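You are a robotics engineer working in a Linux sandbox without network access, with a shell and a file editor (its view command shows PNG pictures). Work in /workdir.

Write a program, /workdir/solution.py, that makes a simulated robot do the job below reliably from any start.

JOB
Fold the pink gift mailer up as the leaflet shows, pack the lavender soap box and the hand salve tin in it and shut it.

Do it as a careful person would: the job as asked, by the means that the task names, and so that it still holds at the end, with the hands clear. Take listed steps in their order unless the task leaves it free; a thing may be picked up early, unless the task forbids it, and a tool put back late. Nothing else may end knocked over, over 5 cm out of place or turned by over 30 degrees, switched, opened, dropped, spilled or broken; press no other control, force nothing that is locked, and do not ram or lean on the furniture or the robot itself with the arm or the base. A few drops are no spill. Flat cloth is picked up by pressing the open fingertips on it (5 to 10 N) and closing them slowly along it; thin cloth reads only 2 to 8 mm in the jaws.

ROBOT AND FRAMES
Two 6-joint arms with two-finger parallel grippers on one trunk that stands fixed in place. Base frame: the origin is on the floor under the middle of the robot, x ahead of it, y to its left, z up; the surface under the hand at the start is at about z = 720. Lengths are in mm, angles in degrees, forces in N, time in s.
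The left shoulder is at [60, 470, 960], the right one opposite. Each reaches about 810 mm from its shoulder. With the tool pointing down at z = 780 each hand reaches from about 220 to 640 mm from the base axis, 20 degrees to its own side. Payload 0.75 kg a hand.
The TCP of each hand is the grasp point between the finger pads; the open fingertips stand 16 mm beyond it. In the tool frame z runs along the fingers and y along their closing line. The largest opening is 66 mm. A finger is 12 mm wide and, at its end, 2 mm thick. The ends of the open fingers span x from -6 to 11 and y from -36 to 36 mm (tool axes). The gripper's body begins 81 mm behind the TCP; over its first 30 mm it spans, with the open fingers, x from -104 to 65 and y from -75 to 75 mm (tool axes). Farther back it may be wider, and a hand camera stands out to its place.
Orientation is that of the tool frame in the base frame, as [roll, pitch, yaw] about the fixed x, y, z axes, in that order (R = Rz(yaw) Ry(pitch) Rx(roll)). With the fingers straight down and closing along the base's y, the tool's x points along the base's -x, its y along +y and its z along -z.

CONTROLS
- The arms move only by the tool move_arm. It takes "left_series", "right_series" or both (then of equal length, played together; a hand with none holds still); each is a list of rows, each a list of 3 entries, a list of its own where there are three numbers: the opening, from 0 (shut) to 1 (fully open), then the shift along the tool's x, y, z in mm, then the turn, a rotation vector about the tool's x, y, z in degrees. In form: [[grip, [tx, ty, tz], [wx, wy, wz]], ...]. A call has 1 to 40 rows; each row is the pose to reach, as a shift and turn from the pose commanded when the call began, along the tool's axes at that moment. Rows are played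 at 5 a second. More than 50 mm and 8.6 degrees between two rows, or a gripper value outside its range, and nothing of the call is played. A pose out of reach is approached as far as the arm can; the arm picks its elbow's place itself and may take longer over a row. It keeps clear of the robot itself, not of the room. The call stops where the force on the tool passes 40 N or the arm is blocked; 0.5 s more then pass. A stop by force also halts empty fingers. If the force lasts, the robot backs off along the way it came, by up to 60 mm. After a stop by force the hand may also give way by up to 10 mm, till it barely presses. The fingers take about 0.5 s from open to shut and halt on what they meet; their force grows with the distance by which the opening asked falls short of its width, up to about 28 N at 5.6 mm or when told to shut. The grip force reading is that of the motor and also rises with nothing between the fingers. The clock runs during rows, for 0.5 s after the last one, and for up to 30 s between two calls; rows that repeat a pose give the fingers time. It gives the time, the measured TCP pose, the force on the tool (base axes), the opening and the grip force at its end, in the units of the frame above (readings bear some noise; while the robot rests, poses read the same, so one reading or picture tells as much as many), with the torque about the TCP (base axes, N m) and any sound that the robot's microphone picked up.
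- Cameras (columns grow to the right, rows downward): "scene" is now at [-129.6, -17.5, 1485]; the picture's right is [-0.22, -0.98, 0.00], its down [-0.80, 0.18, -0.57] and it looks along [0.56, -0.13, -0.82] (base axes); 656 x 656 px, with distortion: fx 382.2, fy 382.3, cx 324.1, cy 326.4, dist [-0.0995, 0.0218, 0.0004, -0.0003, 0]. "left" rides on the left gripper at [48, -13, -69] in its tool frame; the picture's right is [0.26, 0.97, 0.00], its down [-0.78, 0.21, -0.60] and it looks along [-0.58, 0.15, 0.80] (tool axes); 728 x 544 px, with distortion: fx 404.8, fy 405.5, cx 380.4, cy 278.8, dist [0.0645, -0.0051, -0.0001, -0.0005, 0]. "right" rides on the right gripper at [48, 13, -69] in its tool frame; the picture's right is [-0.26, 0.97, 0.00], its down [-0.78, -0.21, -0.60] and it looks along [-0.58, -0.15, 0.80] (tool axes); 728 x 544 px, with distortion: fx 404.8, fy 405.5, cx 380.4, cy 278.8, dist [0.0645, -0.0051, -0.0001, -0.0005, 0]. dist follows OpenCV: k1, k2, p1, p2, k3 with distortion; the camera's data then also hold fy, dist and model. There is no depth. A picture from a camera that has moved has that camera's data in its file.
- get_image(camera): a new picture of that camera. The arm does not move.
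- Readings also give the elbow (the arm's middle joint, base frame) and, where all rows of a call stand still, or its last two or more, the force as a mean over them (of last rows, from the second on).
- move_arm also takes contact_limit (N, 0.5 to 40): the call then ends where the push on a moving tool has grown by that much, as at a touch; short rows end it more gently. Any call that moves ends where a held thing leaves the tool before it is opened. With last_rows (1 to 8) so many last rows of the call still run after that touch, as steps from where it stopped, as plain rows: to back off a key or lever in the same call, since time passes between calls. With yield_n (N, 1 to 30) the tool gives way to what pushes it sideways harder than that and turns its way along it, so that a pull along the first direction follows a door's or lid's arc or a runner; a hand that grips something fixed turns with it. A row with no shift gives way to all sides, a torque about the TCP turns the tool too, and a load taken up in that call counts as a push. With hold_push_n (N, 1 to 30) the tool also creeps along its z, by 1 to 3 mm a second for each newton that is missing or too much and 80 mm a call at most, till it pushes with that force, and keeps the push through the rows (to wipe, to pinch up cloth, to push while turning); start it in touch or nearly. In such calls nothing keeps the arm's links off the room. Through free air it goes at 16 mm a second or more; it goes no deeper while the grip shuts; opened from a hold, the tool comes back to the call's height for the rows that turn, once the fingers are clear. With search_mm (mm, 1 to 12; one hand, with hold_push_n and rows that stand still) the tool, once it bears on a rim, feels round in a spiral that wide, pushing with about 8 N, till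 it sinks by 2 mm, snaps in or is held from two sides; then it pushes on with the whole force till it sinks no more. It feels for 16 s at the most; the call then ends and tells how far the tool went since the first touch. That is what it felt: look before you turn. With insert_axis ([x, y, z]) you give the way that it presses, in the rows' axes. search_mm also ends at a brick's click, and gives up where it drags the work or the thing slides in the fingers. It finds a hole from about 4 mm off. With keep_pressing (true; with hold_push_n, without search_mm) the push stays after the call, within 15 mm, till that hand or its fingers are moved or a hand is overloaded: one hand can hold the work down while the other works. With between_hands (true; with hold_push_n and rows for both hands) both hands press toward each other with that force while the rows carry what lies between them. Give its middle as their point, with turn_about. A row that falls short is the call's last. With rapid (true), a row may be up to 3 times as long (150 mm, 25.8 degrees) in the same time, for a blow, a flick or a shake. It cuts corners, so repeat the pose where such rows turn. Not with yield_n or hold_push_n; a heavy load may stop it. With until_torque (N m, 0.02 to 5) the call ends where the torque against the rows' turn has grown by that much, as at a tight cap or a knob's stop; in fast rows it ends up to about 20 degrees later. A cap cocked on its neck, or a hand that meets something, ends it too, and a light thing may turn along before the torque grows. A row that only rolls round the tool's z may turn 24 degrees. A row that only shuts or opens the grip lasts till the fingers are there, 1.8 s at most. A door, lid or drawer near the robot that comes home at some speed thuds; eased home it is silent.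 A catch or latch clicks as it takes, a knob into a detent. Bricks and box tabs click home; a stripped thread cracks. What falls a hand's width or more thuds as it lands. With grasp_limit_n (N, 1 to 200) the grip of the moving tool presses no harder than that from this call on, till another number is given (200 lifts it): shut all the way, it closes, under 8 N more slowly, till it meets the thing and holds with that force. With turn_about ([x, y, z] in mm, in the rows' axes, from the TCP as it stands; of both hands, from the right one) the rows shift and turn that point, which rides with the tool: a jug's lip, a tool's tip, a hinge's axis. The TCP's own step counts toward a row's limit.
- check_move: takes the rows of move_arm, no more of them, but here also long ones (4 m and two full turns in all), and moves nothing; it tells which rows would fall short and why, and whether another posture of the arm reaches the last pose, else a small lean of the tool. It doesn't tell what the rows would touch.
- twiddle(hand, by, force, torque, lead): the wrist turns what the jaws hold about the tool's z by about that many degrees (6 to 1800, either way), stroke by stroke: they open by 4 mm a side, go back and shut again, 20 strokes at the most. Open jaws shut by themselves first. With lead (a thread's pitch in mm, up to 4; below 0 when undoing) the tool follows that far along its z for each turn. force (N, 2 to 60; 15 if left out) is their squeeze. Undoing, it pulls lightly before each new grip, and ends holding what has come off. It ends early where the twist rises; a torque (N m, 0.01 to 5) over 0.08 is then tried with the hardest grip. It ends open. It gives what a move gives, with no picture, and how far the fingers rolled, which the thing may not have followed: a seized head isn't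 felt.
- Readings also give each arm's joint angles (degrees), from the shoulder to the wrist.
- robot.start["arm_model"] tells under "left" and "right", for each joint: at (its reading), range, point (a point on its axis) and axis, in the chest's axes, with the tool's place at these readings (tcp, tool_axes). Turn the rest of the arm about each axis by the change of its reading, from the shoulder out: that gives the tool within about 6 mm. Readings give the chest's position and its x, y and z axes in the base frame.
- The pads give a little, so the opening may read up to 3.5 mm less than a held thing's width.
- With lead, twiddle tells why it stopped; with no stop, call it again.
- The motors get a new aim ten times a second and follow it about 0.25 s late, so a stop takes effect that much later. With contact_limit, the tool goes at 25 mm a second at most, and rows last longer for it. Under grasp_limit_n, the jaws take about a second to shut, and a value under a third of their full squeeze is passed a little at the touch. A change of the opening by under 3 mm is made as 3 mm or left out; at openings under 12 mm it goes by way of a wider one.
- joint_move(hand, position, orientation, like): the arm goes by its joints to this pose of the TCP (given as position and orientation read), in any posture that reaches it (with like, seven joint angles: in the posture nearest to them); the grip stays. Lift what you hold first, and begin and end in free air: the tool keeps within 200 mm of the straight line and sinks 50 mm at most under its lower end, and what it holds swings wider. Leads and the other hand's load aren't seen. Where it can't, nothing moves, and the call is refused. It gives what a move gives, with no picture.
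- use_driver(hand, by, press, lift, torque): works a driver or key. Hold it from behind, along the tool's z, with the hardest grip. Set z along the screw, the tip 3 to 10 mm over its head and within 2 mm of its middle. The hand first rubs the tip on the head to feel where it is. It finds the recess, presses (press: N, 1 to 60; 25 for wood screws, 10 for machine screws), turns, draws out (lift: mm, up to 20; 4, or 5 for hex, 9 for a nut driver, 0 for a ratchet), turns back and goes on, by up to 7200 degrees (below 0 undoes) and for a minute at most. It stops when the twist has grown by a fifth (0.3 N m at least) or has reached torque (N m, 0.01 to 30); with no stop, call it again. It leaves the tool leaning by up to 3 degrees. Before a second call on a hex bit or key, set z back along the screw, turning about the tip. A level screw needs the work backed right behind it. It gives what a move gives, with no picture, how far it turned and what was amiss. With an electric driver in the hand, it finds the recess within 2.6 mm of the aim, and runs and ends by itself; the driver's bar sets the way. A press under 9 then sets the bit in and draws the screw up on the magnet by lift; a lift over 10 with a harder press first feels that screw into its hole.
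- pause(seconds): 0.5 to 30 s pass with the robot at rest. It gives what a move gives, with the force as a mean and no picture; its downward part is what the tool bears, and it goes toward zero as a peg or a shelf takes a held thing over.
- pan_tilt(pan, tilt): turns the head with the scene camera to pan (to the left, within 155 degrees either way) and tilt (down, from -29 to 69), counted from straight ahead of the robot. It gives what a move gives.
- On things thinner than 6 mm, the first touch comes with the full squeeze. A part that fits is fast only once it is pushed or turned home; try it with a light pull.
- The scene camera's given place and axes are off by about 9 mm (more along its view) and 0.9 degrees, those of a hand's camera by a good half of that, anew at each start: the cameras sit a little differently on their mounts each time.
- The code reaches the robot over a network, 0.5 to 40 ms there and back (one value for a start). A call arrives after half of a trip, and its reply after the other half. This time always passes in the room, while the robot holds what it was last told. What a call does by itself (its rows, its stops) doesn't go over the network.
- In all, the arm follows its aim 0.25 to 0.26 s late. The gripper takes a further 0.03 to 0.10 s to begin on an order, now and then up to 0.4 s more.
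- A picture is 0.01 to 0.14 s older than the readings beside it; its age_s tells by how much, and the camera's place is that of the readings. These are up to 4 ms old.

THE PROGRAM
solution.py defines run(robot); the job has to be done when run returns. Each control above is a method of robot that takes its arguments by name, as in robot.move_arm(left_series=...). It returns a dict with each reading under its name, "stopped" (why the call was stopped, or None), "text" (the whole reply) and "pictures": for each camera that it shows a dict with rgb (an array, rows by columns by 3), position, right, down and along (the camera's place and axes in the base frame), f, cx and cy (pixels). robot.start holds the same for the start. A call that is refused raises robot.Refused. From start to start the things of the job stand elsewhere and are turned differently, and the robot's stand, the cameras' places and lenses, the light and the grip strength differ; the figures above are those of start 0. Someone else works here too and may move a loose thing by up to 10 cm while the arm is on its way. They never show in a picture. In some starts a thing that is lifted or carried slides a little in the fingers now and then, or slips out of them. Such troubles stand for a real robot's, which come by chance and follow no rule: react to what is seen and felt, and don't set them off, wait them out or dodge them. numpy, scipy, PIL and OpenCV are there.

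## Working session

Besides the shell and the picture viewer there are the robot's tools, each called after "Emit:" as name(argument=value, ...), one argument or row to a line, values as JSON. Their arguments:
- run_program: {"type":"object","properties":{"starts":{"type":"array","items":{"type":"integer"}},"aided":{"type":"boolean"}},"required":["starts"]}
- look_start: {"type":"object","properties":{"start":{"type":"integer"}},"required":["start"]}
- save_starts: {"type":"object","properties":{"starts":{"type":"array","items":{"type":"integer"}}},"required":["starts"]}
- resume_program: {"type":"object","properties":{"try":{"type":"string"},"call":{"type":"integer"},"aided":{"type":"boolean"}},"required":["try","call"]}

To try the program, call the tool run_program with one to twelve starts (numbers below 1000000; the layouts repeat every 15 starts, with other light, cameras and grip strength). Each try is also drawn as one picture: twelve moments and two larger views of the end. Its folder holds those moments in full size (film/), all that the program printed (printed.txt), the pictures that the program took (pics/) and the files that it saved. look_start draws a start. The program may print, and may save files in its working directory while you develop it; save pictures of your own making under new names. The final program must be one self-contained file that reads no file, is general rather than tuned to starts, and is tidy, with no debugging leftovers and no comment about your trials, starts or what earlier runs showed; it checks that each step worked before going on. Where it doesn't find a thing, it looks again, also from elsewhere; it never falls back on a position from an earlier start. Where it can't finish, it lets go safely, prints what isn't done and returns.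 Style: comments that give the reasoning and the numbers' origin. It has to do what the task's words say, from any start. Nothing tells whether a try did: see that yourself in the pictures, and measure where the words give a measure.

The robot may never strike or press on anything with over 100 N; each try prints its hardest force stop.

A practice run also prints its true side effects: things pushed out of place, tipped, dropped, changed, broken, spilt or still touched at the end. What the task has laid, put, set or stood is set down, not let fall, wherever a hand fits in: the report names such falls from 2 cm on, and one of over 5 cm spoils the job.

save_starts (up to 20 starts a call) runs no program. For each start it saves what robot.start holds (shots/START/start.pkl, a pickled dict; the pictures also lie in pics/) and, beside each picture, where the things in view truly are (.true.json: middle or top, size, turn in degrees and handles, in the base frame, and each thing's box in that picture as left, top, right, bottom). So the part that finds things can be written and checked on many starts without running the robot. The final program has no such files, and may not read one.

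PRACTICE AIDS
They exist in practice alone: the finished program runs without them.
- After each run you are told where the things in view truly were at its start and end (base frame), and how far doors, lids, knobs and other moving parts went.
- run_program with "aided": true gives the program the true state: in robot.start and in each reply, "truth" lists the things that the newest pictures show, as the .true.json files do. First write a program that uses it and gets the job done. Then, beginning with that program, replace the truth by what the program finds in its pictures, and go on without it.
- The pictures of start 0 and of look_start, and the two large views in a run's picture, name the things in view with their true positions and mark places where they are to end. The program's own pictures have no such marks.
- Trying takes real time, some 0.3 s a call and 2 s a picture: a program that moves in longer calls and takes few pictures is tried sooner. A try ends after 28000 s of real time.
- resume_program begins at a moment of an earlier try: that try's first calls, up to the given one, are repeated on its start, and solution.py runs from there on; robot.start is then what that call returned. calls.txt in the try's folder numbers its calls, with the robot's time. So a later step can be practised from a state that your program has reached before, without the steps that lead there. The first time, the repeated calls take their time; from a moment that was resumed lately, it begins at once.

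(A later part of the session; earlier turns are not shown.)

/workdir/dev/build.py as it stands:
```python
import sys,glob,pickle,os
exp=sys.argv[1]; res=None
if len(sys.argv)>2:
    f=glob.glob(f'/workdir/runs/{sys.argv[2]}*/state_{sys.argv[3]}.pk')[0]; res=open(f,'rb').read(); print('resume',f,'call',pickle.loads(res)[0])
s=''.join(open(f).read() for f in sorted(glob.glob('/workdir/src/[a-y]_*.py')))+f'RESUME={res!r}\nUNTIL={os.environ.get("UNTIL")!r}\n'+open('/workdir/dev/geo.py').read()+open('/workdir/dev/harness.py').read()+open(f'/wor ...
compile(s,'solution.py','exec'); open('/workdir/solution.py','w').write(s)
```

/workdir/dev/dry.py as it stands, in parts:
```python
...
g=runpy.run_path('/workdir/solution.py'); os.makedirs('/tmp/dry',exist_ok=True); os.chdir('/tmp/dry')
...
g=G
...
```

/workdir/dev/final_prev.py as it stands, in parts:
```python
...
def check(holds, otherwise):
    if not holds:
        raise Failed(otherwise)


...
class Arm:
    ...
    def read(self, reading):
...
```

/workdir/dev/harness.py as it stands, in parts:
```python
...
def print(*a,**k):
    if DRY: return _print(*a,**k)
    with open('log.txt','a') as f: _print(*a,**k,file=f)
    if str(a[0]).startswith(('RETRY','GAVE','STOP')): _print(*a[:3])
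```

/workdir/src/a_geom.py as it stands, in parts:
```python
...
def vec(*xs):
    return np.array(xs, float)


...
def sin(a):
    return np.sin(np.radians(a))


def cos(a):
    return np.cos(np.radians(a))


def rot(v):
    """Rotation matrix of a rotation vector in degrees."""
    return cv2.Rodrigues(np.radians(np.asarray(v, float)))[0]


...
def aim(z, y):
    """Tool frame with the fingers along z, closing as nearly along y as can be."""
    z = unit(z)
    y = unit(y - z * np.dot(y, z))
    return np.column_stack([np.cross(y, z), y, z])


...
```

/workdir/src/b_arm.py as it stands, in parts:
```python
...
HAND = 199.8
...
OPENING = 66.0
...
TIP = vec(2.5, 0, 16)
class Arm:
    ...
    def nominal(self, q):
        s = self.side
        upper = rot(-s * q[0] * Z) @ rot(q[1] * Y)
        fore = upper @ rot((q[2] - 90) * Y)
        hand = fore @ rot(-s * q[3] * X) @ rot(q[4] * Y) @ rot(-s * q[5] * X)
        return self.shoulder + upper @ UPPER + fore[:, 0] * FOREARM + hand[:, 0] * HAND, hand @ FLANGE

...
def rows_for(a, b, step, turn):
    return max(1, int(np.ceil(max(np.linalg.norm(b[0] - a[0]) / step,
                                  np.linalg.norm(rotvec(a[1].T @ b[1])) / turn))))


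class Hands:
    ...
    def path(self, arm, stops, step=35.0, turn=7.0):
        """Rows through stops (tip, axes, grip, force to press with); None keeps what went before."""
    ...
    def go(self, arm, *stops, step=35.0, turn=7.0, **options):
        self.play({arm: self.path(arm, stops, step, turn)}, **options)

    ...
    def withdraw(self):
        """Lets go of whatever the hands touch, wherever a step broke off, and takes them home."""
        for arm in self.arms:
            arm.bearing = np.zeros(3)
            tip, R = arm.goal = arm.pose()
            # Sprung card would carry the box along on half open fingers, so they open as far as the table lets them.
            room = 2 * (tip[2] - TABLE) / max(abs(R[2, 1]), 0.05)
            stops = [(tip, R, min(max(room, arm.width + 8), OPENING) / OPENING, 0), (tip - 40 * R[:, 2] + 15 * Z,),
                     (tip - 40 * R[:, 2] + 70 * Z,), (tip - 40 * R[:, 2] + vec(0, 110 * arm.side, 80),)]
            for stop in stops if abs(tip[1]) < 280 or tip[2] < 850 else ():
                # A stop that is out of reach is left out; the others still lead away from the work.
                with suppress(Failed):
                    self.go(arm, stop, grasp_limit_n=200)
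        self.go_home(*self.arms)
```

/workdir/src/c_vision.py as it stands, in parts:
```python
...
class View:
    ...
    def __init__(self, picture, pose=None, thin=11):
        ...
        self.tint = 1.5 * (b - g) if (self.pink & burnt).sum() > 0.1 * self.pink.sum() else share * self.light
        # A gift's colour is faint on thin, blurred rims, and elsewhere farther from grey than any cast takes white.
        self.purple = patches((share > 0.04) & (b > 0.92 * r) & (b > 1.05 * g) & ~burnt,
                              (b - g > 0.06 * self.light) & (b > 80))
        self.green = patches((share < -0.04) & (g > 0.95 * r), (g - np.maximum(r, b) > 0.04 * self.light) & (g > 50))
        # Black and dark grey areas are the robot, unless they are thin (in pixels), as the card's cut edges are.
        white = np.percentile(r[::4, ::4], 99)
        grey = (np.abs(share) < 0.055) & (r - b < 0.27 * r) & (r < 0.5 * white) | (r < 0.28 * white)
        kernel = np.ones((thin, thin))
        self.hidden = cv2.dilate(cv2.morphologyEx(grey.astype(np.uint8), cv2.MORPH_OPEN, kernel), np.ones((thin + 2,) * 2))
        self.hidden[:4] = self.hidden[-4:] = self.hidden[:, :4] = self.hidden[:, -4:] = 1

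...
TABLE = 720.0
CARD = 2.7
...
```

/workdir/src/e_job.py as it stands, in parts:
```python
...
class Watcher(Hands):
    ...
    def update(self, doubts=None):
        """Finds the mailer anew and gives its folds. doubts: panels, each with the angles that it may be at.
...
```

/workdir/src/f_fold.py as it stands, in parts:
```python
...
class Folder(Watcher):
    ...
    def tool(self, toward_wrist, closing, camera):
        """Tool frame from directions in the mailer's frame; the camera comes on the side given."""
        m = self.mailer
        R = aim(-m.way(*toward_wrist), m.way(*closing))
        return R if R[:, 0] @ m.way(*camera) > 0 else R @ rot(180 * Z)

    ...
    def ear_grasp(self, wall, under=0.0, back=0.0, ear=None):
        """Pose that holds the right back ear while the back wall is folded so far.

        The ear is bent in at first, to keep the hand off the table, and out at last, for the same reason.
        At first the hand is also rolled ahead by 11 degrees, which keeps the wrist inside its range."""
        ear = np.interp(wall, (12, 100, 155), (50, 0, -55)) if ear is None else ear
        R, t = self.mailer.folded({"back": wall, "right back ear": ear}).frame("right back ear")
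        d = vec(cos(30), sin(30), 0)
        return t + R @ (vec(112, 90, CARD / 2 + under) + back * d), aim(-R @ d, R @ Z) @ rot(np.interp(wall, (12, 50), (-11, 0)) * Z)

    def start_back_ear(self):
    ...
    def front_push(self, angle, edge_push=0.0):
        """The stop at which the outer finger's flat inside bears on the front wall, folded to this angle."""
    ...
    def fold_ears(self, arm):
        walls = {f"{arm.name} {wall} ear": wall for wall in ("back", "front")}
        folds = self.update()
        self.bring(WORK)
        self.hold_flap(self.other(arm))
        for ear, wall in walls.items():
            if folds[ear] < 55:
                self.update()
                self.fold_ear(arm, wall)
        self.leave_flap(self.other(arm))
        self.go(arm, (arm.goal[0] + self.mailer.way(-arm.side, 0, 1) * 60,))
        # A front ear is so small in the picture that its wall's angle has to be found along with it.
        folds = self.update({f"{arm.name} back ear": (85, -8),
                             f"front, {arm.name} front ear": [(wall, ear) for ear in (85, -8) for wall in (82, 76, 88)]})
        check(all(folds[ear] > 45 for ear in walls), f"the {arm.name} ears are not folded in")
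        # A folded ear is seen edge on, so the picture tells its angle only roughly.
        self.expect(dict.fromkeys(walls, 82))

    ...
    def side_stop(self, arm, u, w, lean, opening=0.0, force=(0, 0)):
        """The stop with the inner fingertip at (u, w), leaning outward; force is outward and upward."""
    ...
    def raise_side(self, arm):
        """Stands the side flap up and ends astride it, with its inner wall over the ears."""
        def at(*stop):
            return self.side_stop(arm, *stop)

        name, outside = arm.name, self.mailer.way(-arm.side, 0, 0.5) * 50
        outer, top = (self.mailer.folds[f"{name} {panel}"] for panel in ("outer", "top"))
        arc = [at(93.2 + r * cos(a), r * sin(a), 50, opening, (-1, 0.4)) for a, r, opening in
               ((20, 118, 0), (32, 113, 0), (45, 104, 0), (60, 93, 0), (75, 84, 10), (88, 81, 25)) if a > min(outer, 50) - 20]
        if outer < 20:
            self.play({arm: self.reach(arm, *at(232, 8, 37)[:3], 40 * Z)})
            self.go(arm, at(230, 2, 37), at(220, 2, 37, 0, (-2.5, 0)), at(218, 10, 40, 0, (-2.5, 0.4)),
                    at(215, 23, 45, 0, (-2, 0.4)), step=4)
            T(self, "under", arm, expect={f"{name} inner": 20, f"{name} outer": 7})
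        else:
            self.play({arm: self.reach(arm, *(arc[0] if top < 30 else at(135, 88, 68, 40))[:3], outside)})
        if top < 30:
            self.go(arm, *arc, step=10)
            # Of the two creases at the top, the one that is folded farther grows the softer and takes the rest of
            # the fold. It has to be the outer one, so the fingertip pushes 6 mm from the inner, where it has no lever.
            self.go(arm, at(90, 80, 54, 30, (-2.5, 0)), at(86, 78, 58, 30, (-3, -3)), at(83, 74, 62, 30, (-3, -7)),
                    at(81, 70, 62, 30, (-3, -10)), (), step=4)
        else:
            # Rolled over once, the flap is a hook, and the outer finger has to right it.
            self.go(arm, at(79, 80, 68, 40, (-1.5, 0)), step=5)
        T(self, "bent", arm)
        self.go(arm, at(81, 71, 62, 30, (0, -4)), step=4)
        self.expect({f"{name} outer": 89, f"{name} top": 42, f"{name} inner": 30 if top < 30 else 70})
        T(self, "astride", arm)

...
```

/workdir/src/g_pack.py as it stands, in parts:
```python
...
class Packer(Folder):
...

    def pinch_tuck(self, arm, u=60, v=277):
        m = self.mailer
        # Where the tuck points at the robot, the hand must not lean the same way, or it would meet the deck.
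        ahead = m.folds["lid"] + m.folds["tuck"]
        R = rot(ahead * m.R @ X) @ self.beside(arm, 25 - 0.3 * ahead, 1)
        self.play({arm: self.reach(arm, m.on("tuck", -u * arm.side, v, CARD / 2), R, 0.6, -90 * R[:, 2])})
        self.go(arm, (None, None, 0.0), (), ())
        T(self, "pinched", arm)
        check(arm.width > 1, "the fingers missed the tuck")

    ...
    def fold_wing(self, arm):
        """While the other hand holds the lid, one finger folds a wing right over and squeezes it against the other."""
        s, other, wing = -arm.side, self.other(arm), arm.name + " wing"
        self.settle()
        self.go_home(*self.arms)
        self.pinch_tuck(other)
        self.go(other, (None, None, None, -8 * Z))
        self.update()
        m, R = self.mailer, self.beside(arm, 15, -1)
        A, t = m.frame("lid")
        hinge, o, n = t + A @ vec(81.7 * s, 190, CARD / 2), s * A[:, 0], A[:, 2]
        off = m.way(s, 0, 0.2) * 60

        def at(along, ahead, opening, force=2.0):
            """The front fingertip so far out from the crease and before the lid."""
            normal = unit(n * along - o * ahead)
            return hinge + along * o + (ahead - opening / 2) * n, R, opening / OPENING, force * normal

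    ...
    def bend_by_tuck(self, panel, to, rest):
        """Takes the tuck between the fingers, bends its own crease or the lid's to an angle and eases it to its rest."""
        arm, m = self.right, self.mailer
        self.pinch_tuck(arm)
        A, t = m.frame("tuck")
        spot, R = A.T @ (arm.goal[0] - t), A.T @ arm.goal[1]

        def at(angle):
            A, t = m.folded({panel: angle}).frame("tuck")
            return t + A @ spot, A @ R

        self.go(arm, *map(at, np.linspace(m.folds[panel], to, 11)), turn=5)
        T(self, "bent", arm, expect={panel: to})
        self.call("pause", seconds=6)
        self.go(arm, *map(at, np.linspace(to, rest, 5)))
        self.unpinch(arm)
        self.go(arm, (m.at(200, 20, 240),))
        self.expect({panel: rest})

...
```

Emit:
resume_program(
  try="runs/110_start100",
  call=310,
  aided=true,
)

```text
start 100: the program ran to its end; ended at 727 s after 33 calls; force stops 0; side effects: none; picture: runs/113_start100/film.png
truly, at the start (base frame, mm): pink gift mailer middle [335.0, 12.0, 721.0], turned -65.0 degrees; lavender soap box middle [337.0, -379.0, 733.0], turned -92.0 degrees; pink gift mailer inside top [338.0, 14.0, 723.0], turned -65.0 degrees; hand salve tin middle [430.0, -389.0, 732.0], turned -96.0 degrees; pink gift mailer front wall middle [253.0, -26.0, 721.0], turned to 0.0 degrees (shut 90.0, open 0.0); pink gift mailer left front ear middle [205.0, 80.0, 721.0], turned to -0.0 degrees (shut 90.0, open 0.0); pink gift mailer left outer wall middle [282.0, 126.0, 721.0], turned to -0.0 degrees (shut 90.0, open 0.0); pink gift mailer right front ear middle [303.0, -131.0, 721.0], turned to -0.0 degrees (shut 90.0, open 0.0); pink gift mailer right outer wall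 middle [387.0, -101.0, 721.0], turned to -0.0 degrees (shut 90.0, open 0.0); pink gift mailer back wall middle [417.0, 50.0, 721.0], turned to -0.0 degrees (shut 90.0, open 0.0); bamboo gift tray middle [382.0, -384.0, 725.0], turned -96.0 degrees; outer shower door middle [168.0, -645.0, 944.0], slid to 0.0 (shut 0.0, open 580.0); pink gift mailer left wall top middle [268.0, 157.0, 721.0], turned to 0.0 degrees (shut 90.0, open 0.0); pink gift mailer right wall top middle [402.0, -133.0, 721.0], turned to 0.0 degrees (shut 90.0, open 0.0); pink gift mailer left back ear middle [367.0, 155.0, 721.0], turned to 0.0 degrees (shut 90.0, open 0.0); pink gift mailer right back ear middle [464.0, -56.0, 721.0], turned to 0.0 degrees (shut 90.0, open 0.0)
truly, at the end (base frame, mm): pink gift mailer middle [384.0, -8.0, 721.0], turned -93.0 degrees; lavender soap box middle [394.0, 21.0, 732.0], turned -3.0 degrees; pink gift mailer inside top [388.0, -9.0, 723.0], turned -93.0 degrees; hand salve tin middle [392.0, -40.0, 731.0], turned -68.0 degrees; pink gift mailer right lid wing middle [430.0, -114.0, 843.0], turned to 21.7 degrees (shut 90.0, open 0.0); pink gift mailer left lid wing middle [448.0, 94.0, 843.0], turned to 0.0 degrees (shut 90.0, open 0.0); pink gift mailer tuck flap middle [444.0, -11.0, 927.0], turned to 0.7 degrees (shut 90.0, open 0.0); pink gift mailer right wall top middle [379.0, -99.0, 785.0], turned to 84.9 degrees (shut 90.0, open 0.0); pink gift mailer right outer wall middle [379.0, -102.0, 753.0], turned to 89.6 degrees (shut 90.0, open 0.0); pink gift mailer right inner wall middle [380.0, -95.0, 754.0], turned to 94.4 degrees (shut 90.0, open 0.0); pink gift mailer lid middle [443.0, -11.0, 842.0], turned to -0.7 degrees (shut 90.0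, open 0.0); pink gift mailer left wall top middle [388.0, 82.0, 785.0], turned to 85.4 degrees (shut 90.0, open 0.0); pink gift mailer back wall middle [443.0, -11.0, 753.0], turned to 90.0 degrees (shut 90.0, open 0.0); pink gift mailer left outer wall middle [388.0, 85.0, 753.0], turned to 89.6 degrees (shut 90.0, open 0.0); pink gift mailer left inner wall middle [388.0, 78.0, 754.0], turned to 94.0 degrees (shut 90.0, open 0.0); bamboo gift tray middle [382.0, -384.0, 725.0], turned -96.0 degrees
truly, parts that move: pink gift mailer front wall turns from 90 (shut) to 0 (open) degrees: 0 at the start, 0 to 90.3 on the way, 90.3 at the end; pink gift mailer left front ear turns from 90 (shut) to 0 (open) degrees: -0 at the start, -0 to -0 on the way, -0 at the end; pink gift mailer left outer wall turns from 90 (shut) to 0 (open) degrees: -0 at the start, -0 to 89.6 on the way, 89.6 at the end; pink gift mailer right front ear turns from 90 (shut) to 0 (open) degrees: -0 at the start, -0 to 89.5 on the way, 89.5 at the end; pink gift mailer right outer wall turns from 90 (shut) to 0 (open) degrees: -0 at the start, -0 to 89.6 on the way, 89.6 at the end; pink gift mailer back wall turns from 90 (shut) to 0 (open) degrees: -0 at the start, -0 to 90 on the way, 90 at the end; outer shower door slides from 0 (shut) to 580 (open) mm: 0 at the start, 0 to 0 on the way, 0 at the end; pink gift mailer left wall top turns from 90 (shut) to 0 (open) degrees: 0 at the start, 0 to 85.4 on the way, 85.4 at the end
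```

```bash
cd /workdir && cut -c1-220 runs/113_start100/log.txt
```

```text
VARIANT 25 265 12
   see [390.2 -11.5 -90.1] 0.91 {'back': 89} err [ 0.2  0.1 -0.1]
[313] pinched: F=91 B=89 rfe=90 rO=90 rT=85 rI=94 lO=90 lT=85 lI=94 | off [0.5 1.6] 0.3 | l miss [1 2 1] F [-1 -1 1] w 2 f+/tuck:-0 f-/tuck:-1
[314] pressed: tuck=1 | off [0.5 1.6] 0.3 | l miss [1 2 1] F [ 0 -0 13] w 2 f+/tuck:-0 f-/tuck:-0
   see [392.1 -12.2 -89.9] 0.89 {'back': 89} err [ 0.3 -0.2 -0.1]
[317] (36, 0, 25): rW=15 | off [-0.2 -0.3] 0.1 | l miss [1 1 1] F [-1 -2 13] w 2 f+/tuck:-0 f-/tuck:-1
[318] (36, 18, 42): rW=30 | off [-0.7 -1. ] -0.8 | l miss [2 1 1] F [-2 -2 14] w 2 f+/tuck:-0 f-/tuck:-1
[319] (34, 27, 50): rW=44 | off [-0.8 -1.3] -1.2 | l miss [2 1 1] F [-2 -1 13] w 2 f+/tuck:-0 f-/tuck:-1
[321] off: lid=-1 rW=19 | off [-0.8 -1.3] -1.2
VARIANT 25 265 6
   see [390.7 -11.4 -91.1] 0.88 {'back': 90} err [-0.1 -0.  -0.1]
[324] pinched: | off [0.2 0.1] 0.1 | l miss [1 1 0] F [-2 -3 0] w 2 f+/tuck:0 f-/tuck:-1
[325] pressed: | off [0.2 0.1] 0.1 | l miss [1 2 0] F [-1 1 7] w 2 f+/tuck:-0 f-/tuck:-1
   see [391.  -11.5 -91.2] 0.87 {'back': 90} err [ 0.2  0.2 -0.2]
[328] (36, 0, 25): rW=22 | off [ 0.2 -0.2] 0.2 | l miss [1 2 0] F [-0 0 7] w 2 f+/tuck:0 f-/tuck:-1
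[329] (36, 18, 42): rW=37 | off [-0.2 -0.7] -0.4 | l miss [2 2 0] F [-2 -0 8] w 2 f+/tuck:-0 f-/tuck:-0
[330] (34, 27, 50): rW=46 | off [-0.3 -1.2] -1.0 | l miss [2 1 0] F [-1 0 8] w 2 f+/tuck:-1 f-/tuck:-0
[332] off: rW=20 | off [-0.3 -1.2] -1.0
VARIANT 10 258 12
   see [389.9 -11.2 -92.4] 0.89 {'back': 90} err [ 0.2 -0.1 -0.2]
[335] pinched: | off [0.1 0.1] 0.0 | l miss [ 1 1 -0] F [-3 -3 0] w 2 f+/tuck:-0 f-/tuck:-1
[336] pressed: | off [0.1 0.1] 0.0 | l miss [ 1 1 -0] F [-0 0 12] w 2 f+/tuck:-0 f-/tuck:-1
   see [390.3 -11.1 -92.5] 0.85 {'back': 90} err [ 0.3  0.2 -0.1]
[339] (36, 0, 25): rW=22 | off [ 0.2 -0.3] 0.1 | l miss [1 1 0] F [ 1 -0 12] w 2 f+/tuck:-0 f-/tuck:-1
[340] (36, 18, 42): rW=39 | off [-0.1 -0.6] -0.3 | l miss [ 2 0 -0] F [-0 -0 12] w 2 f+/tuck:0 f-/tuck:-1
[341] (34, 27, 50): rW=47 | off [-0.1 -0.6] -0.3 | l miss [ 2 0 -0] F [-0 -2 14] w 2 f+/tuck:0 f-/tuck:-1
[343] off: rW=22 | off [-0.1 -0.6] -0.3
```

```bash
cd /workdir && python3 - <<'E'
import sys; sys.path.insert(0,'dev'); from ed import sub
sub('g_pack.py','''    def pinch_tuck(self, arm, u=60, v=277):
        m = self.mailer''','''    def pinch_tuck(self, arm, u, v):
        """Takes the tuck from this hand's side, with the fingertips u mm short of its middle."""
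        m = self.mailer''')
sub('g_pack.py','''        self.pinch_tuck(other)
        self.go(other, (None, None, None, -8 * Z))''','''        # Pressed down near the middle, the box bears on both back corners; at one side only, it would swing round.
        self.pinch_tuck(other, 15, 260)
        self.go(other, (None, None, None, -11 * Z))''')
sub('g_pack.py','''        self.pinch_tuck(arm)
''','''        self.pinch_tuck(arm, 60, 277)
''')
sub('b_arm.py','''            stops = [(tip, R, min(max(room, arm.width + 8), OPENING) / OPENING, 0), (tip - 40 * R[:, 2] + 15 * Z,),
                     (tip - 40 * R[:, 2] + 70 * Z,), (tip - 40 * R[:, 2] + vec(0, 110 * arm.side, 80),)]
''','''            grip, back = min(max(room, arm.width + 8), OPENING) / OPENING, tip - 40 * R[:, 2]
            # The room's walls may stand close by, so the wrist is taken no farther out than the shoulder.
            out = np.clip(arm.side * (arm.shoulder - back + (HAND + TIP[2]) * R[:, 2])[1], 0, 110)
            stops = [(tip, R, grip, 0), (back + 15 * Z,), (back + 70 * Z,), (back + vec(0, out * arm.side, 80),)]
''')
E
cat dev/dry.py | head -80; grep -h -o '"name": "[^"]*"' shots/*/pics/000_scene.true.json | sort | uniq -c | sort -rn | grep -v "pink gift" | head -30
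```

```text
"""Kinematic dry run of solution.py (resume builds only): checks reach and row limits."""
import runpy,pickle,os,sys,numpy as np
from scipy.spatial.transform import Rotation
g=runpy.run_path('/workdir/solution.py'); os.makedirs('/tmp/dry',exist_ok=True); os.chdir('/tmp/dry')
G=g['run'].__globals__; G['DRY']=True
for k in ('BAND','BAND_LOADED','SAG','GIVE'): G[k]=G[k]*0
g=G
st=pickle.load(open('/workdir/shots/12/start.pkl','rb'))
class Fake:
    class Refused(Exception): pass
    def __init__(s):
        n,_,arms=pickle.loads(g['RESUME']); s.arms={}; s.t=0; s.hold=0
        for d in arms:
            a=g['Arm'].__new__(g['Arm']); a.bearing=np.zeros(3); a.__dict__.update(d); s.arms[a.name]=a
        s.start=s.reply()
    def reply(s):
        r=dict(stopped=None,text='time',pictures=st['pictures'],time=s.t,truth=[])
        for n,a in s.arms.items():
            p,R=a.nominal(a.q); r[n+'_position']=p; r[n+'_orientation']=Rotation.from_matrix(R).as_euler('xyz',degrees=True)
            r[n+'_joint angles']=np.insert(a.q,2,0); r[n+'_gripper_width']=round(max(66*a.grip,s.hold),1); r[n+'_wrist_force']=[0,0,0]; r[n+'_finger_force']=0; r[n+'_wrist_torque']=[0,0,0]
        return r
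    def move_arm(s,**kw):
        s.hold={8:50,200:0}.get(kw.get('grasp_limit_n'),s.hold)
        for n,a in s.arms.items():
            if n+'_series' not in kw: continue
            p0,R0=a.command; last=(p0,R0); worst=tight=None
            where=lambda:[f'{x.name}:{x.lineno}' for x in __import__('traceback').extract_stack() if 'solution' in x.filename and x.name not in('send','play','go','call','both','run','attempt')]
            for grip,t,w in kw[n+'_series']:
                p,R=p0+R0@np.array(t),R0@g['rot'](w)
                assert g['rows_for'](last,(p,R),50,8.6)==1,'row too long'
                q=a.solve(p,R,a.q); last=(p,R)
                if np.abs(q-a.q).max()>25: print('  DRY big joint step',n,(q-a.q).round(),q.round(),where())
                a.way=np.clip(a.way+(q-a.q)/.125,-1,1); a.q=q+g['SAG']*a.torques(q,np.zeros(3))[0]; a.grip=grip
                tip,A=a.pose()
                if not g['clear_of_deck'](tip,A): print('  DRY deck',n,tip.round(),where())
                low=(tip+(g['BODY']-g['TIP'])@A.T)[:,2].min()
                B=tip+(g['BODY']-g['TIP'])@A.T; B=B[(B[:,1]<-262)&(B[:,0]>265)&(B[:,0]<475)]
                if len(B) and B[:,2].min()<752 and (worst is None or B[:,2].min()<worst[2]): worst=B[B[:,2].argmin()].round()
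                mg=np.minimum(q-g['LOW'],g['HIGH']-q)
                if mg.min()<1 and (tight is None or mg.min()<tight[0]): tight=mg.min().round(1),q.round()
                if low<724: print('  DRY body low',n,low.round(),tip.round(),where())
            where=lambda:[f'{x.name}:{x.lineno}' for x in __import__('traceback').extract_stack() if 'solution' in x.filename and x.name not in('send','play','go','call','both','run','ask','attempt')]
            if worst is not None: print('  DRY tray',n,worst,where())
            if tight is not None: print('  DRY tight',n,*tight,where())
            a.command=last; k=len(kw[n+'_series'])
        s.t+=.5+.2*k
        return s.reply()
    def get_image(s,camera): return s.reply()
    def pause(s,seconds): return s.reply()
    def pan_tilt(s,**kw): return s.reply()
    def joint_move(s,hand,position,orientation,like=None):
        a=s.arms[hand]; a.command=(np.array(position),Rotation.from_euler('xyz',orientation,degrees=True).as_matrix()); a.q=a.solve(*a.command,a.q if like is None else np.delete(like,2)); return s.reply()
if '-q' in sys.argv: g['run'].__globals__['T']=lambda *a,**k:None
f=Fake()
P=G['Packer']; G['check']=lambda *a:None; P.update=lambda j,*a:j.mailer.folds; P.scene=lambda j:None; P.look=lambda j,a:j
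gifts={'purple':(G['vec'](*eval(os.environ.get('SOAP','311,-372')),723),float(os.environ.get('YAW',-88))),'green':(G['vec'](*eval(os.environ.get('TIN','404,-375')),723),0)}
G['find_gift']=lambda v,g:gifts[g.colour]; G['likeliest']=lambda v,m,c:m.folded(c[-1]); _put=P.put_in
def put(j,g,h): j.right.width=50; _put(j,g,h); gifts[g.colour]=(j.mailer.at(g.slot,-5,3),0)
P.put_in=put; _b=G['begin']
def b(r):
    j=_b(r); j.done=getattr(j,'done',1); j.clicks=0
    if 'AT' in os.environ: j.mailer=j.mailer.moved(eval(os.environ['AT']))
    return j
G['begin']=b; _sw=P.by_joints
def sw(j,arm,*a,**k):
    rows=_sw(j,arm,*a,**k); o=j.other(arm); bad=set()
    for tip,R,grip,_ in rows: bad|=set(G['clash'](j.mailer,tip,R,66*grip,8,(*o.pose(),o.width)))
    if bad: print('  DRY swing',arm.name,sorted(bad)[:6],[f'{x.name}:{x.lineno}' for x in __import__('traceback').extract_stack() if 'solution' in x.filename and x.name not in('reach','swing','attempt','run')])
    return rows
P.by_joints=sw
if 'MC' in os.environ:
    import io,contextlib,collections,traceback
    fails={}; G['mark']=lambda *a:None; P.by_joints=_sw; G['T']=lambda *a,**k:None
    n0=int(os.environ['MC'])
    for seed in range(n0,n0+int(os.environ.get('N',20))):
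        rng=np.random.default_rng(seed); f=Fake(); j=b(f); U=lambda *s:rng.uniform(-1,1,len(s))*s
        gifts.update(purple=(G['vec'](*(U(25,38)+(323,-382)),723),rng.uniform(*eval(os.environ.get('YAWS','-105,-40')))),green=(G['vec'](*(U(22,48)+(412,-355)),723),0))
        for a in j.arms: a.errors=rng.normal(size=17)*G['ERROR_SIZES']*np.r_[1,1,1,1,1,2,np.ones(11)]; a.goal=a.pose(); f.arms[a.name].errors=a.errors
        j.mailer=j.mailer.moved(U(28,38,38)+(327,-15,-91)); _d=P.drag
        def drag(j,place): _d(j,place); j.mailer=j.mailer.moved(place+U(5.6,5.6,3.4))
     75 "name": "lavender soap box"
     75 "name": "hand salve tin"
     31 "name": "bamboo gift tray"
     27 "name": "outer shower door"
```

```bash
cd /workdir && python3 - <<'E'
s=open('dev/dry.py').read()
if 'DRY wall' not in s:
    s=s.replace("                if low<724:","                Y_=min((tip+(g['BODY']-g['TIP'])@A.T)[:,1].min(),(tip-216*A[:,2])[1]-45); WALL[0]=min(WALL[0],Y_)\n                if Y_<-600: print('  DRY wall',n,Y_.round(),where())\n                if low<724:")
    s=s.replace("class Fake:","WALL=[0]; import atexit; atexit.register(lambda:print('min y',WALL))\nclass Fake:")
    open('dev/dry.py','w').write(s)
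E
sed -n '82,120p' dev/dry.py; python3 dev/build.py e40 110_start100 cal; timeout 500 python3 dev/dry.py -q 2>&1 | cut -c1-200 | tail -30
```

```text
        j.mailer=j.mailer.moved(U(28,38,38)+(327,-15,-91)); _d=P.drag
        def drag(j,place): _d(j,place); j.mailer=j.mailer.moved(place+U(5.6,5.6,3.4))
        P.drag=drag; _h=P.hold_wall
        def hw(j,a,p): _h(j,a,p); j.mailer=j.mailer.moved(j.mailer.place+U(8,8,4))
        P.hold_wall=hw; _c=P.close_side
        def cs(j,a): _c(j,a); j.mailer=j.mailer.moved(j.mailer.place+U(8,8,4))
        P.close_side=cs; out=io.StringIO()
        for name,step,*args in G['steps_of'](j)[1:]:
            try:
                with contextlib.redirect_stdout(out): step(*args)
            except G['Failed'] as e:
                tb=e.__traceback__; w=[f'{x.name}:{x.lineno}' for x in traceback.extract_tb(tb)][1:-1]
                while tb.tb_next: tb=tb.tb_next
                l=tb.tb_frame.f_locals; a=l.get('arm',l.get('self')); q=a.solve(l['tip']-l['R']@G['TIP'],l['R'],l.get('near',1)) if 'R' in l else None
                print(seed,name,e,w,j.mailer.place,q,a.errors[:6]); break
        for l in out.getvalue().split('\n'):
            if 'DRY' in l: fails.setdefault(' '.join(l.split()[1:3])+' '+l[l.index("['"):],[]).append(' '.join(l[:l.index("['")].split()[3:]))
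        P.drag=_d; P.hold_wall=_h; P.close_side=_c
    for k,v in sorted(fails.items()): print(len(v),k.replace("'",''),min(v))
    sys.exit()
try: g['run'](f)
except G['Failed'] as e:
    import traceback; print('FAILED',e,[(x.name,x.lineno) for x in traceback.extract_tb(e.__traceback__)][1:-2]); tb=e.__traceback__
    while tb.tb_next: tb=tb.tb_next
    l=tb.tb_frame.f_locals
    if 'near' in l and 'tip' in l: a=l.get('arm',l['self']); print('near',l['near'],'solve',a.solve(l['tip']-l['R']@G['TIP'],l['R'],l['near'] if l['near'] is not None else 1))
    sys.exit()
if 1: print('dry ok, time',round(f.t))
resume /workdir/runs/110_start100/state_cal.pk call 44
MARK front call 117 t 161.49999999999994
  DRY tray right [ 416. -263.  751.] ['fold_ears:1221', 'fold_ear:1210']
MARK rears call 128 t 186.99999999999997
MARK lears call 139 t 221.1
   nip heel 0.0 slant -0.0
  DRY swing left ['rail/left wing:5', 'rail/left wing:6', 'rail/left wing:7', 'rail/left wing:8', 'rail/lid:4', 'rail/lid:5'] ['roll_side:1395', 'start_side:1298', 'press:961']
  DRY tray right [ 442. -322.  750.] ['roll_side:1396', 'raise_side:1315']
MARK curlright call 176 t 309.7999999999999
MARK right call 210 t 373.70000000000005
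   nip heel 0.0 slant -0.0
MARK curlleft call 238 t 437.5
  DRY tight left 0.1 [ 57.  33.  99. -39.  40. 173.] ['roll_side:1415', 'seat_side:1384']
  DRY tight left 0.1 [ 57.  33.  99. -39.  40. 173.] ['roll_side:1415', 'seat_side:1386', 'let_go:355']
MARK left call 269 t 496.5000000000002
   lavender soap box at u 357.0 v -74.0 skew 1.00
   lavender soap box shift 0.0 [ 311. -372.  723.] -88
   lavender soap box at u -27.0 v -5.0 skew 0.00
MARK soap call 284 t 530.4000000000002
   hand salve tin at u 360.0 v 19.0 skew 0.00
   hand salve tin shift 0.0 [ 404. -375.  723.] 0
   hand salve tin at u 29.5 v -5.0 skew 0.00
MARK tin call 295 t 553.1000000000004
MARK rwing call 304 t 580.4000000000003
MARK lwing call 313 t 614.7000000000003
  DRY swing left ['f-/left wing:5', 'f-/left wing:6', 'f-/left wing:8'] ['shut:1683', 'press:961']
MARK flaps call 323 t 638.6000000000004
   lid 90
MARK shut call 335 t 673.1000000000004
dry ok, time 677
min y [np.float64(-498.00965956134917)]
```

```bash
cd /workdir && python3 dev/final.py; awk 'length>120{print FILENAME": "FNR": "length": "$0}' solution.py; sed -n 1,30p solution.py
```

```text
undefined set()
unused {'__init__', '_', 'run'}
lines 1713 longest 133 over 120: 17 False
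solution.py: 279: 125:             n = max(max(rows_for(arm.nominal(last[arm]), arm.nominal(q), 47, 8.2), int(np.abs(q - last[arm]).max() / 12) + 1)
solution.py: 435: 123:         self.hidden = cv2.dilate(cv2.morphologyEx(grey.astype(np.uint8), cv2.MORPH_OPEN, kernel), np.ones((thin + 2,) * 2))
solution.py: 886: 122:         check(agreement > 0.5 and np.abs(after.place - before.place).max() < 2, "the mailer was moved during calibration")
solution.py: 950: 124:     """Folds the walls. A crease springs back to about 0.56 of what it was folded past 12 degrees, so each is overfolded."""
solution.py: 1070: 133:         return t + R @ (vec(112, 90, CARD / 2 + under) + back * d), aim(-R @ d, R @ Z) @ rot(np.interp(wall, (12, 50), (-11, 0)) * Z)
solution.py: 1131: 124:         self.go(arm, (None, None, 0.5), self.ear_grasp(86, 0, 60, 5), (self.ear_grasp(86, 0, 60, 5)[0] + vec(0, -60, 100),))
solution.py: 1168: 128:             self.go(arm, *[self.front_push(a, np.interp(a, (20, 45), (2.5, 0))) for a in (12, 15, 20, 25, 32, 40, 48)], step=10)
solution.py: 1202: 125:         self.go(arm, (start,), *[at(a, np.interp(a, (0, 45, 90, 155), (47, 43, 35, 42))) for a in (*range(0, 151, 15), 155)],
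solution.py: 1221: 121:                              f"front, {arm.name} front ear": [(wall, ear) for ear in (85, -8) for wall in (82, 76, 88)]})
solution.py: 1246: 126:         R = self.tool((-sin(lean) * sin(swung), -sin(lean) * cos(swung), cos(lean)), (cos(swung), -sin(swung), 0), (0, -1, 0))
solution.py: 1306: 126:                ((20, 118, 0), (32, 113, 0), (45, 104, 0), (60, 93, 0), (75, 84, 10), (88, 81, 25)) if a > min(outer, 50) - 20]
solution.py: 1328: 126:         self.go(arm, self.side_stop(arm, 81, 70, 62, 30, (0, -6)), self.side_stop(arm, 81, 66, 62, 30, (-3, -20)), (), step=4)
solution.py: 1360: 122:         self.go(arm, (None, None, None, 0), (None, None, 1.0), (), (arm.goal[0] + self.mailer.way(-arm.side, 0, 4) * 80,),
solution.py: 1448: 129:         return abs(u - gift.slot) < 24 and abs(u) + half_u < 77 and half_u - abs(u) < 12 and -51 < v - half_v and v + half_v < 60
solution.py: 1509: 125:         self.go(arm, (spot, None, (gift.width + 7) / OPENING, 0), (vec(*spot[:2], TABLE + 100),), step=15, grasp_limit_n=200)
solution.py: 1573: 121:         """Takes the tuck between the fingers, bends its own crease or the lid's to an angle and eases it to its rest."""
solution.py: 1604: 121:         """The stop with one fingertip on the lid and one on the tuck, so that the opening sets the fold between them."""
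"""Folds the pink gift mailer as its leaflet shows, packs the soap box and the salve tin in it, and shuts it.

The arms' readings are off by millimetres and degrees, so both arms and the scene camera are first calibrated
on the flat blank. From then on a hinged model of the mailer is fitted to the pictures before and after each
step, and all moves are planned on that model. Lengths are in mm, angles in degrees, forces in N.
"""
import re
from collections import namedtuple
from contextlib import suppress

import cv2
import numpy as np
from scipy.ndimage import map_coordinates
from scipy.optimize import least_squares
from scipy.spatial.transform import Rotation

# ---------------------------------------------------------------- geometry

X, Y, Z = np.eye(3)


def vec(*xs):
    return np.array(xs, float)


def unit(v):
    return np.asarray(v, float) / np.linalg.norm(v)


def sin(a):
```

```bash
cd /workdir && cp -r src /tmp/src_before && python3 - <<'E'
import sys; sys.path.insert(0,'dev'); from ed import sub
sub('b_arm.py','''            n = max(max(rows_for(arm.nominal(last[arm]), arm.nominal(q), 47, 8.2), int(np.abs(q - last[arm]).max() / 12) + 1)
                    for arm, (q, _) in now.items())
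''','''            n = max(max(rows_for(arm.nominal(last[arm]), arm.nominal(q), 47, 8.2),
                        int(np.abs(q - last[arm]).max() / 12) + 1) for arm, (q, _) in now.items())
''')
sub('c_vision.py','''        kernel = np.ones((thin, thin))
        self.hidden = cv2.dilate(cv2.morphologyEx(grey.astype(np.uint8), cv2.MORPH_OPEN, kernel), np.ones((thin + 2,) * 2))
''','''        robot = cv2.morphologyEx(np.uint8(grey), cv2.MORPH_OPEN, np.ones((thin, thin)))
        self.hidden = cv2.dilate(robot, np.ones((thin + 2, thin + 2)))
''')
sub('e_job.py','''        check(agreement > 0.5 and np.abs(after.place - before.place).max() < 2, "the mailer was moved during calibration")
''','''        moved = np.abs(after.place - before.place).max()
        check(agreement > 0.5 and moved < 2, "the mailer was moved during calibration")
''')
sub('f_fold.py','''    """Folds the walls. A crease springs back to about 0.56 of what it was folded past 12 degrees, so each is overfolded."""''',
'''    """Folds the walls. A crease keeps only 0.56 of what it is folded past 12 degrees, so each is overfolded."""''')
sub('f_fold.py','''        d = vec(cos(30), sin(30), 0)
        return t + R @ (vec(112, 90, CARD / 2 + under) + back * d), aim(-R @ d, R @ Z) @ rot(np.interp(wall, (12, 50), (-11, 0)) * Z)
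''','''        d, roll = vec(cos(30), sin(30), 0), np.interp(wall, (12, 50), (-11, 0))
        return t + R @ (vec(112, 90, CARD / 2 + under) + back * d), aim(-R @ d, R @ Z) @ rot(roll * Z)
''')
sub('f_fold.py','''        self.go(arm, (None, None, 0.5), self.ear_grasp(86, 0, 60, 5), (self.ear_grasp(86, 0, 60, 5)[0] + vec(0, -60, 100),))
''','''        off_ear = self.ear_grasp(86, 0, 60, 5)
        self.go(arm, (None, None, 0.5), off_ear, (off_ear[0] + vec(0, -60, 100),))
''')
sub('f_fold.py','''            self.go(arm, *[self.front_push(a, np.interp(a, (20, 45), (2.5, 0))) for a in (12, 15, 20, 25, 32, 40, 48)], step=10)
''','''            lift = [self.front_push(a, np.interp(a, (20, 45), (2.5, 0))) for a in (12, 15, 20, 25, 32, 40, 48)]
            self.go(arm, *lift, step=10)
''')
sub('f_fold.py','''        self.go(arm, (start,), *[at(a, np.interp(a, (0, 45, 90, 155), (47, 43, 35, 42))) for a in (*range(0, 151, 15), 155)],
                step=12)
''','''        sweep = [at(a, np.interp(a, (0, 45, 90, 155), (47, 43, 35, 42))) for a in (*range(0, 151, 15), 155)]
        self.go(arm, (start,), *sweep, step=12)
''')
sub('f_fold.py','''        folds = self.update({f"{arm.name} back ear": (85, -8),
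                             f"front, {arm.name} front ear": [(wall, ear) for ear in (85, -8) for wall in (82, 76, 88)]})
''','''        pairs = [(wall, ear) for ear in (85, -8) for wall in (82, 76, 88)]
        folds = self.update({f"{arm.name} back ear": (85, -8), f"front, {arm.name} front ear": pairs})
''')
sub('f_fold.py','''        R = self.tool((-sin(lean) * sin(swung), -sin(lean) * cos(swung), cos(lean)), (cos(swung), -sin(swung), 0), (0, -1, 0))
''','''        toward_wrist = -sin(lean) * sin(swung), -sin(lean) * cos(swung), cos(lean)
        R = self.tool(toward_wrist, (cos(swung), -sin(swung), 0), (0, -1, 0))
''')
sub('f_fold.py','''        arc = [at(93.2 + r * cos(a), r * sin(a), 50, opening, (-1, 0.4)) for a, r, opening in
               ((20, 118, 0), (32, 113, 0), (45, 104, 0), (60, 93, 0), (75, 84, 10), (88, 81, 25)) if a > min(outer, 50) - 20]
''','''        # The fingertip's way round the wall's foot: angle, distance, and the hand's opening.
        way = (20, 118, 0), (32, 113, 0), (45, 104, 0), (60, 93, 0), (75, 84, 10), (88, 81, 25)
        arc = [at(93.2 + r * cos(a), r * sin(a), 50, opening, (-1, 0.4))
               for a, r, opening in way if a > min(outer, 50) - 20]
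''')
sub('f_fold.py','''        self.go(arm, self.side_stop(arm, 81, 70, 62, 30, (0, -6)), self.side_stop(arm, 81, 66, 62, 30, (-3, -20)), (), step=4)
''','''        self.go(arm, self.side_stop(arm, 81, 70, 62, 30, (0, -6)), self.side_stop(arm, 81, 66, 62, 30, (-3, -20)), (),
                step=4)
''')
sub('f_fold.py','''        self.go(arm, (None, None, None, 0), (None, None, 1.0), (), (arm.goal[0] + self.mailer.way(-arm.side, 0, 4) * 80,),
                grasp_limit_n=200)
''','''        above = arm.goal[0] + self.mailer.way(-arm.side, 0, 4) * 80
        self.go(arm, (None, None, None, 0), (None, None, 1.0), (), (above,), grasp_limit_n=200)
''')
sub('g_pack.py','''        return abs(u - gift.slot) < 24 and abs(u) + half_u < 77 and half_u - abs(u) < 12 and -51 < v - half_v and v + half_v < 60
''','''        in_its_half = abs(u - gift.slot) < 24 and half_u - abs(u) < 12
        return in_its_half and abs(u) + half_u < 77 and -51 < v - half_v and v + half_v < 60
''')
sub('g_pack.py','''        self.go(arm, (spot, None, (gift.width + 7) / OPENING, 0), (vec(*spot[:2], TABLE + 100),), step=15, grasp_limit_n=200)
''','''        self.go(arm, (spot, None, (gift.width + 7) / OPENING, 0), (vec(*spot[:2], TABLE + 100),),
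                step=15, grasp_limit_n=200)
''')
sub('g_pack.py','''"""Takes the tuck between the fingers, bends its own crease or the lid's to an angle and eases it to its rest."""''','''"""Pinches the tuck, bends its own crease or the lid's to an angle, and eases it back to its rest."""''')
sub('g_pack.py','''"""The stop with one fingertip on the lid and one on the tuck, so that the opening sets the fold between them."""''','''"""The stop with one fingertip on the lid and one on the tuck; the opening sets the fold between them."""''')
E
python3 dev/build.py e40 110_start100 cal; timeout 500 python3 dev/dry.py -q 2>&1 | tail -3; python3 dev/final.py
```

```text
resume /workdir/runs/110_start100/state_cal.pk call 44
MARK shut call 335 t 673.1000000000004
dry ok, time 677
min y [np.float64(-498.00965956134917)]
undefined set()
unused {'run', '_', '__init__'}
lines 1722 longest 120 over 120: 0 False
```

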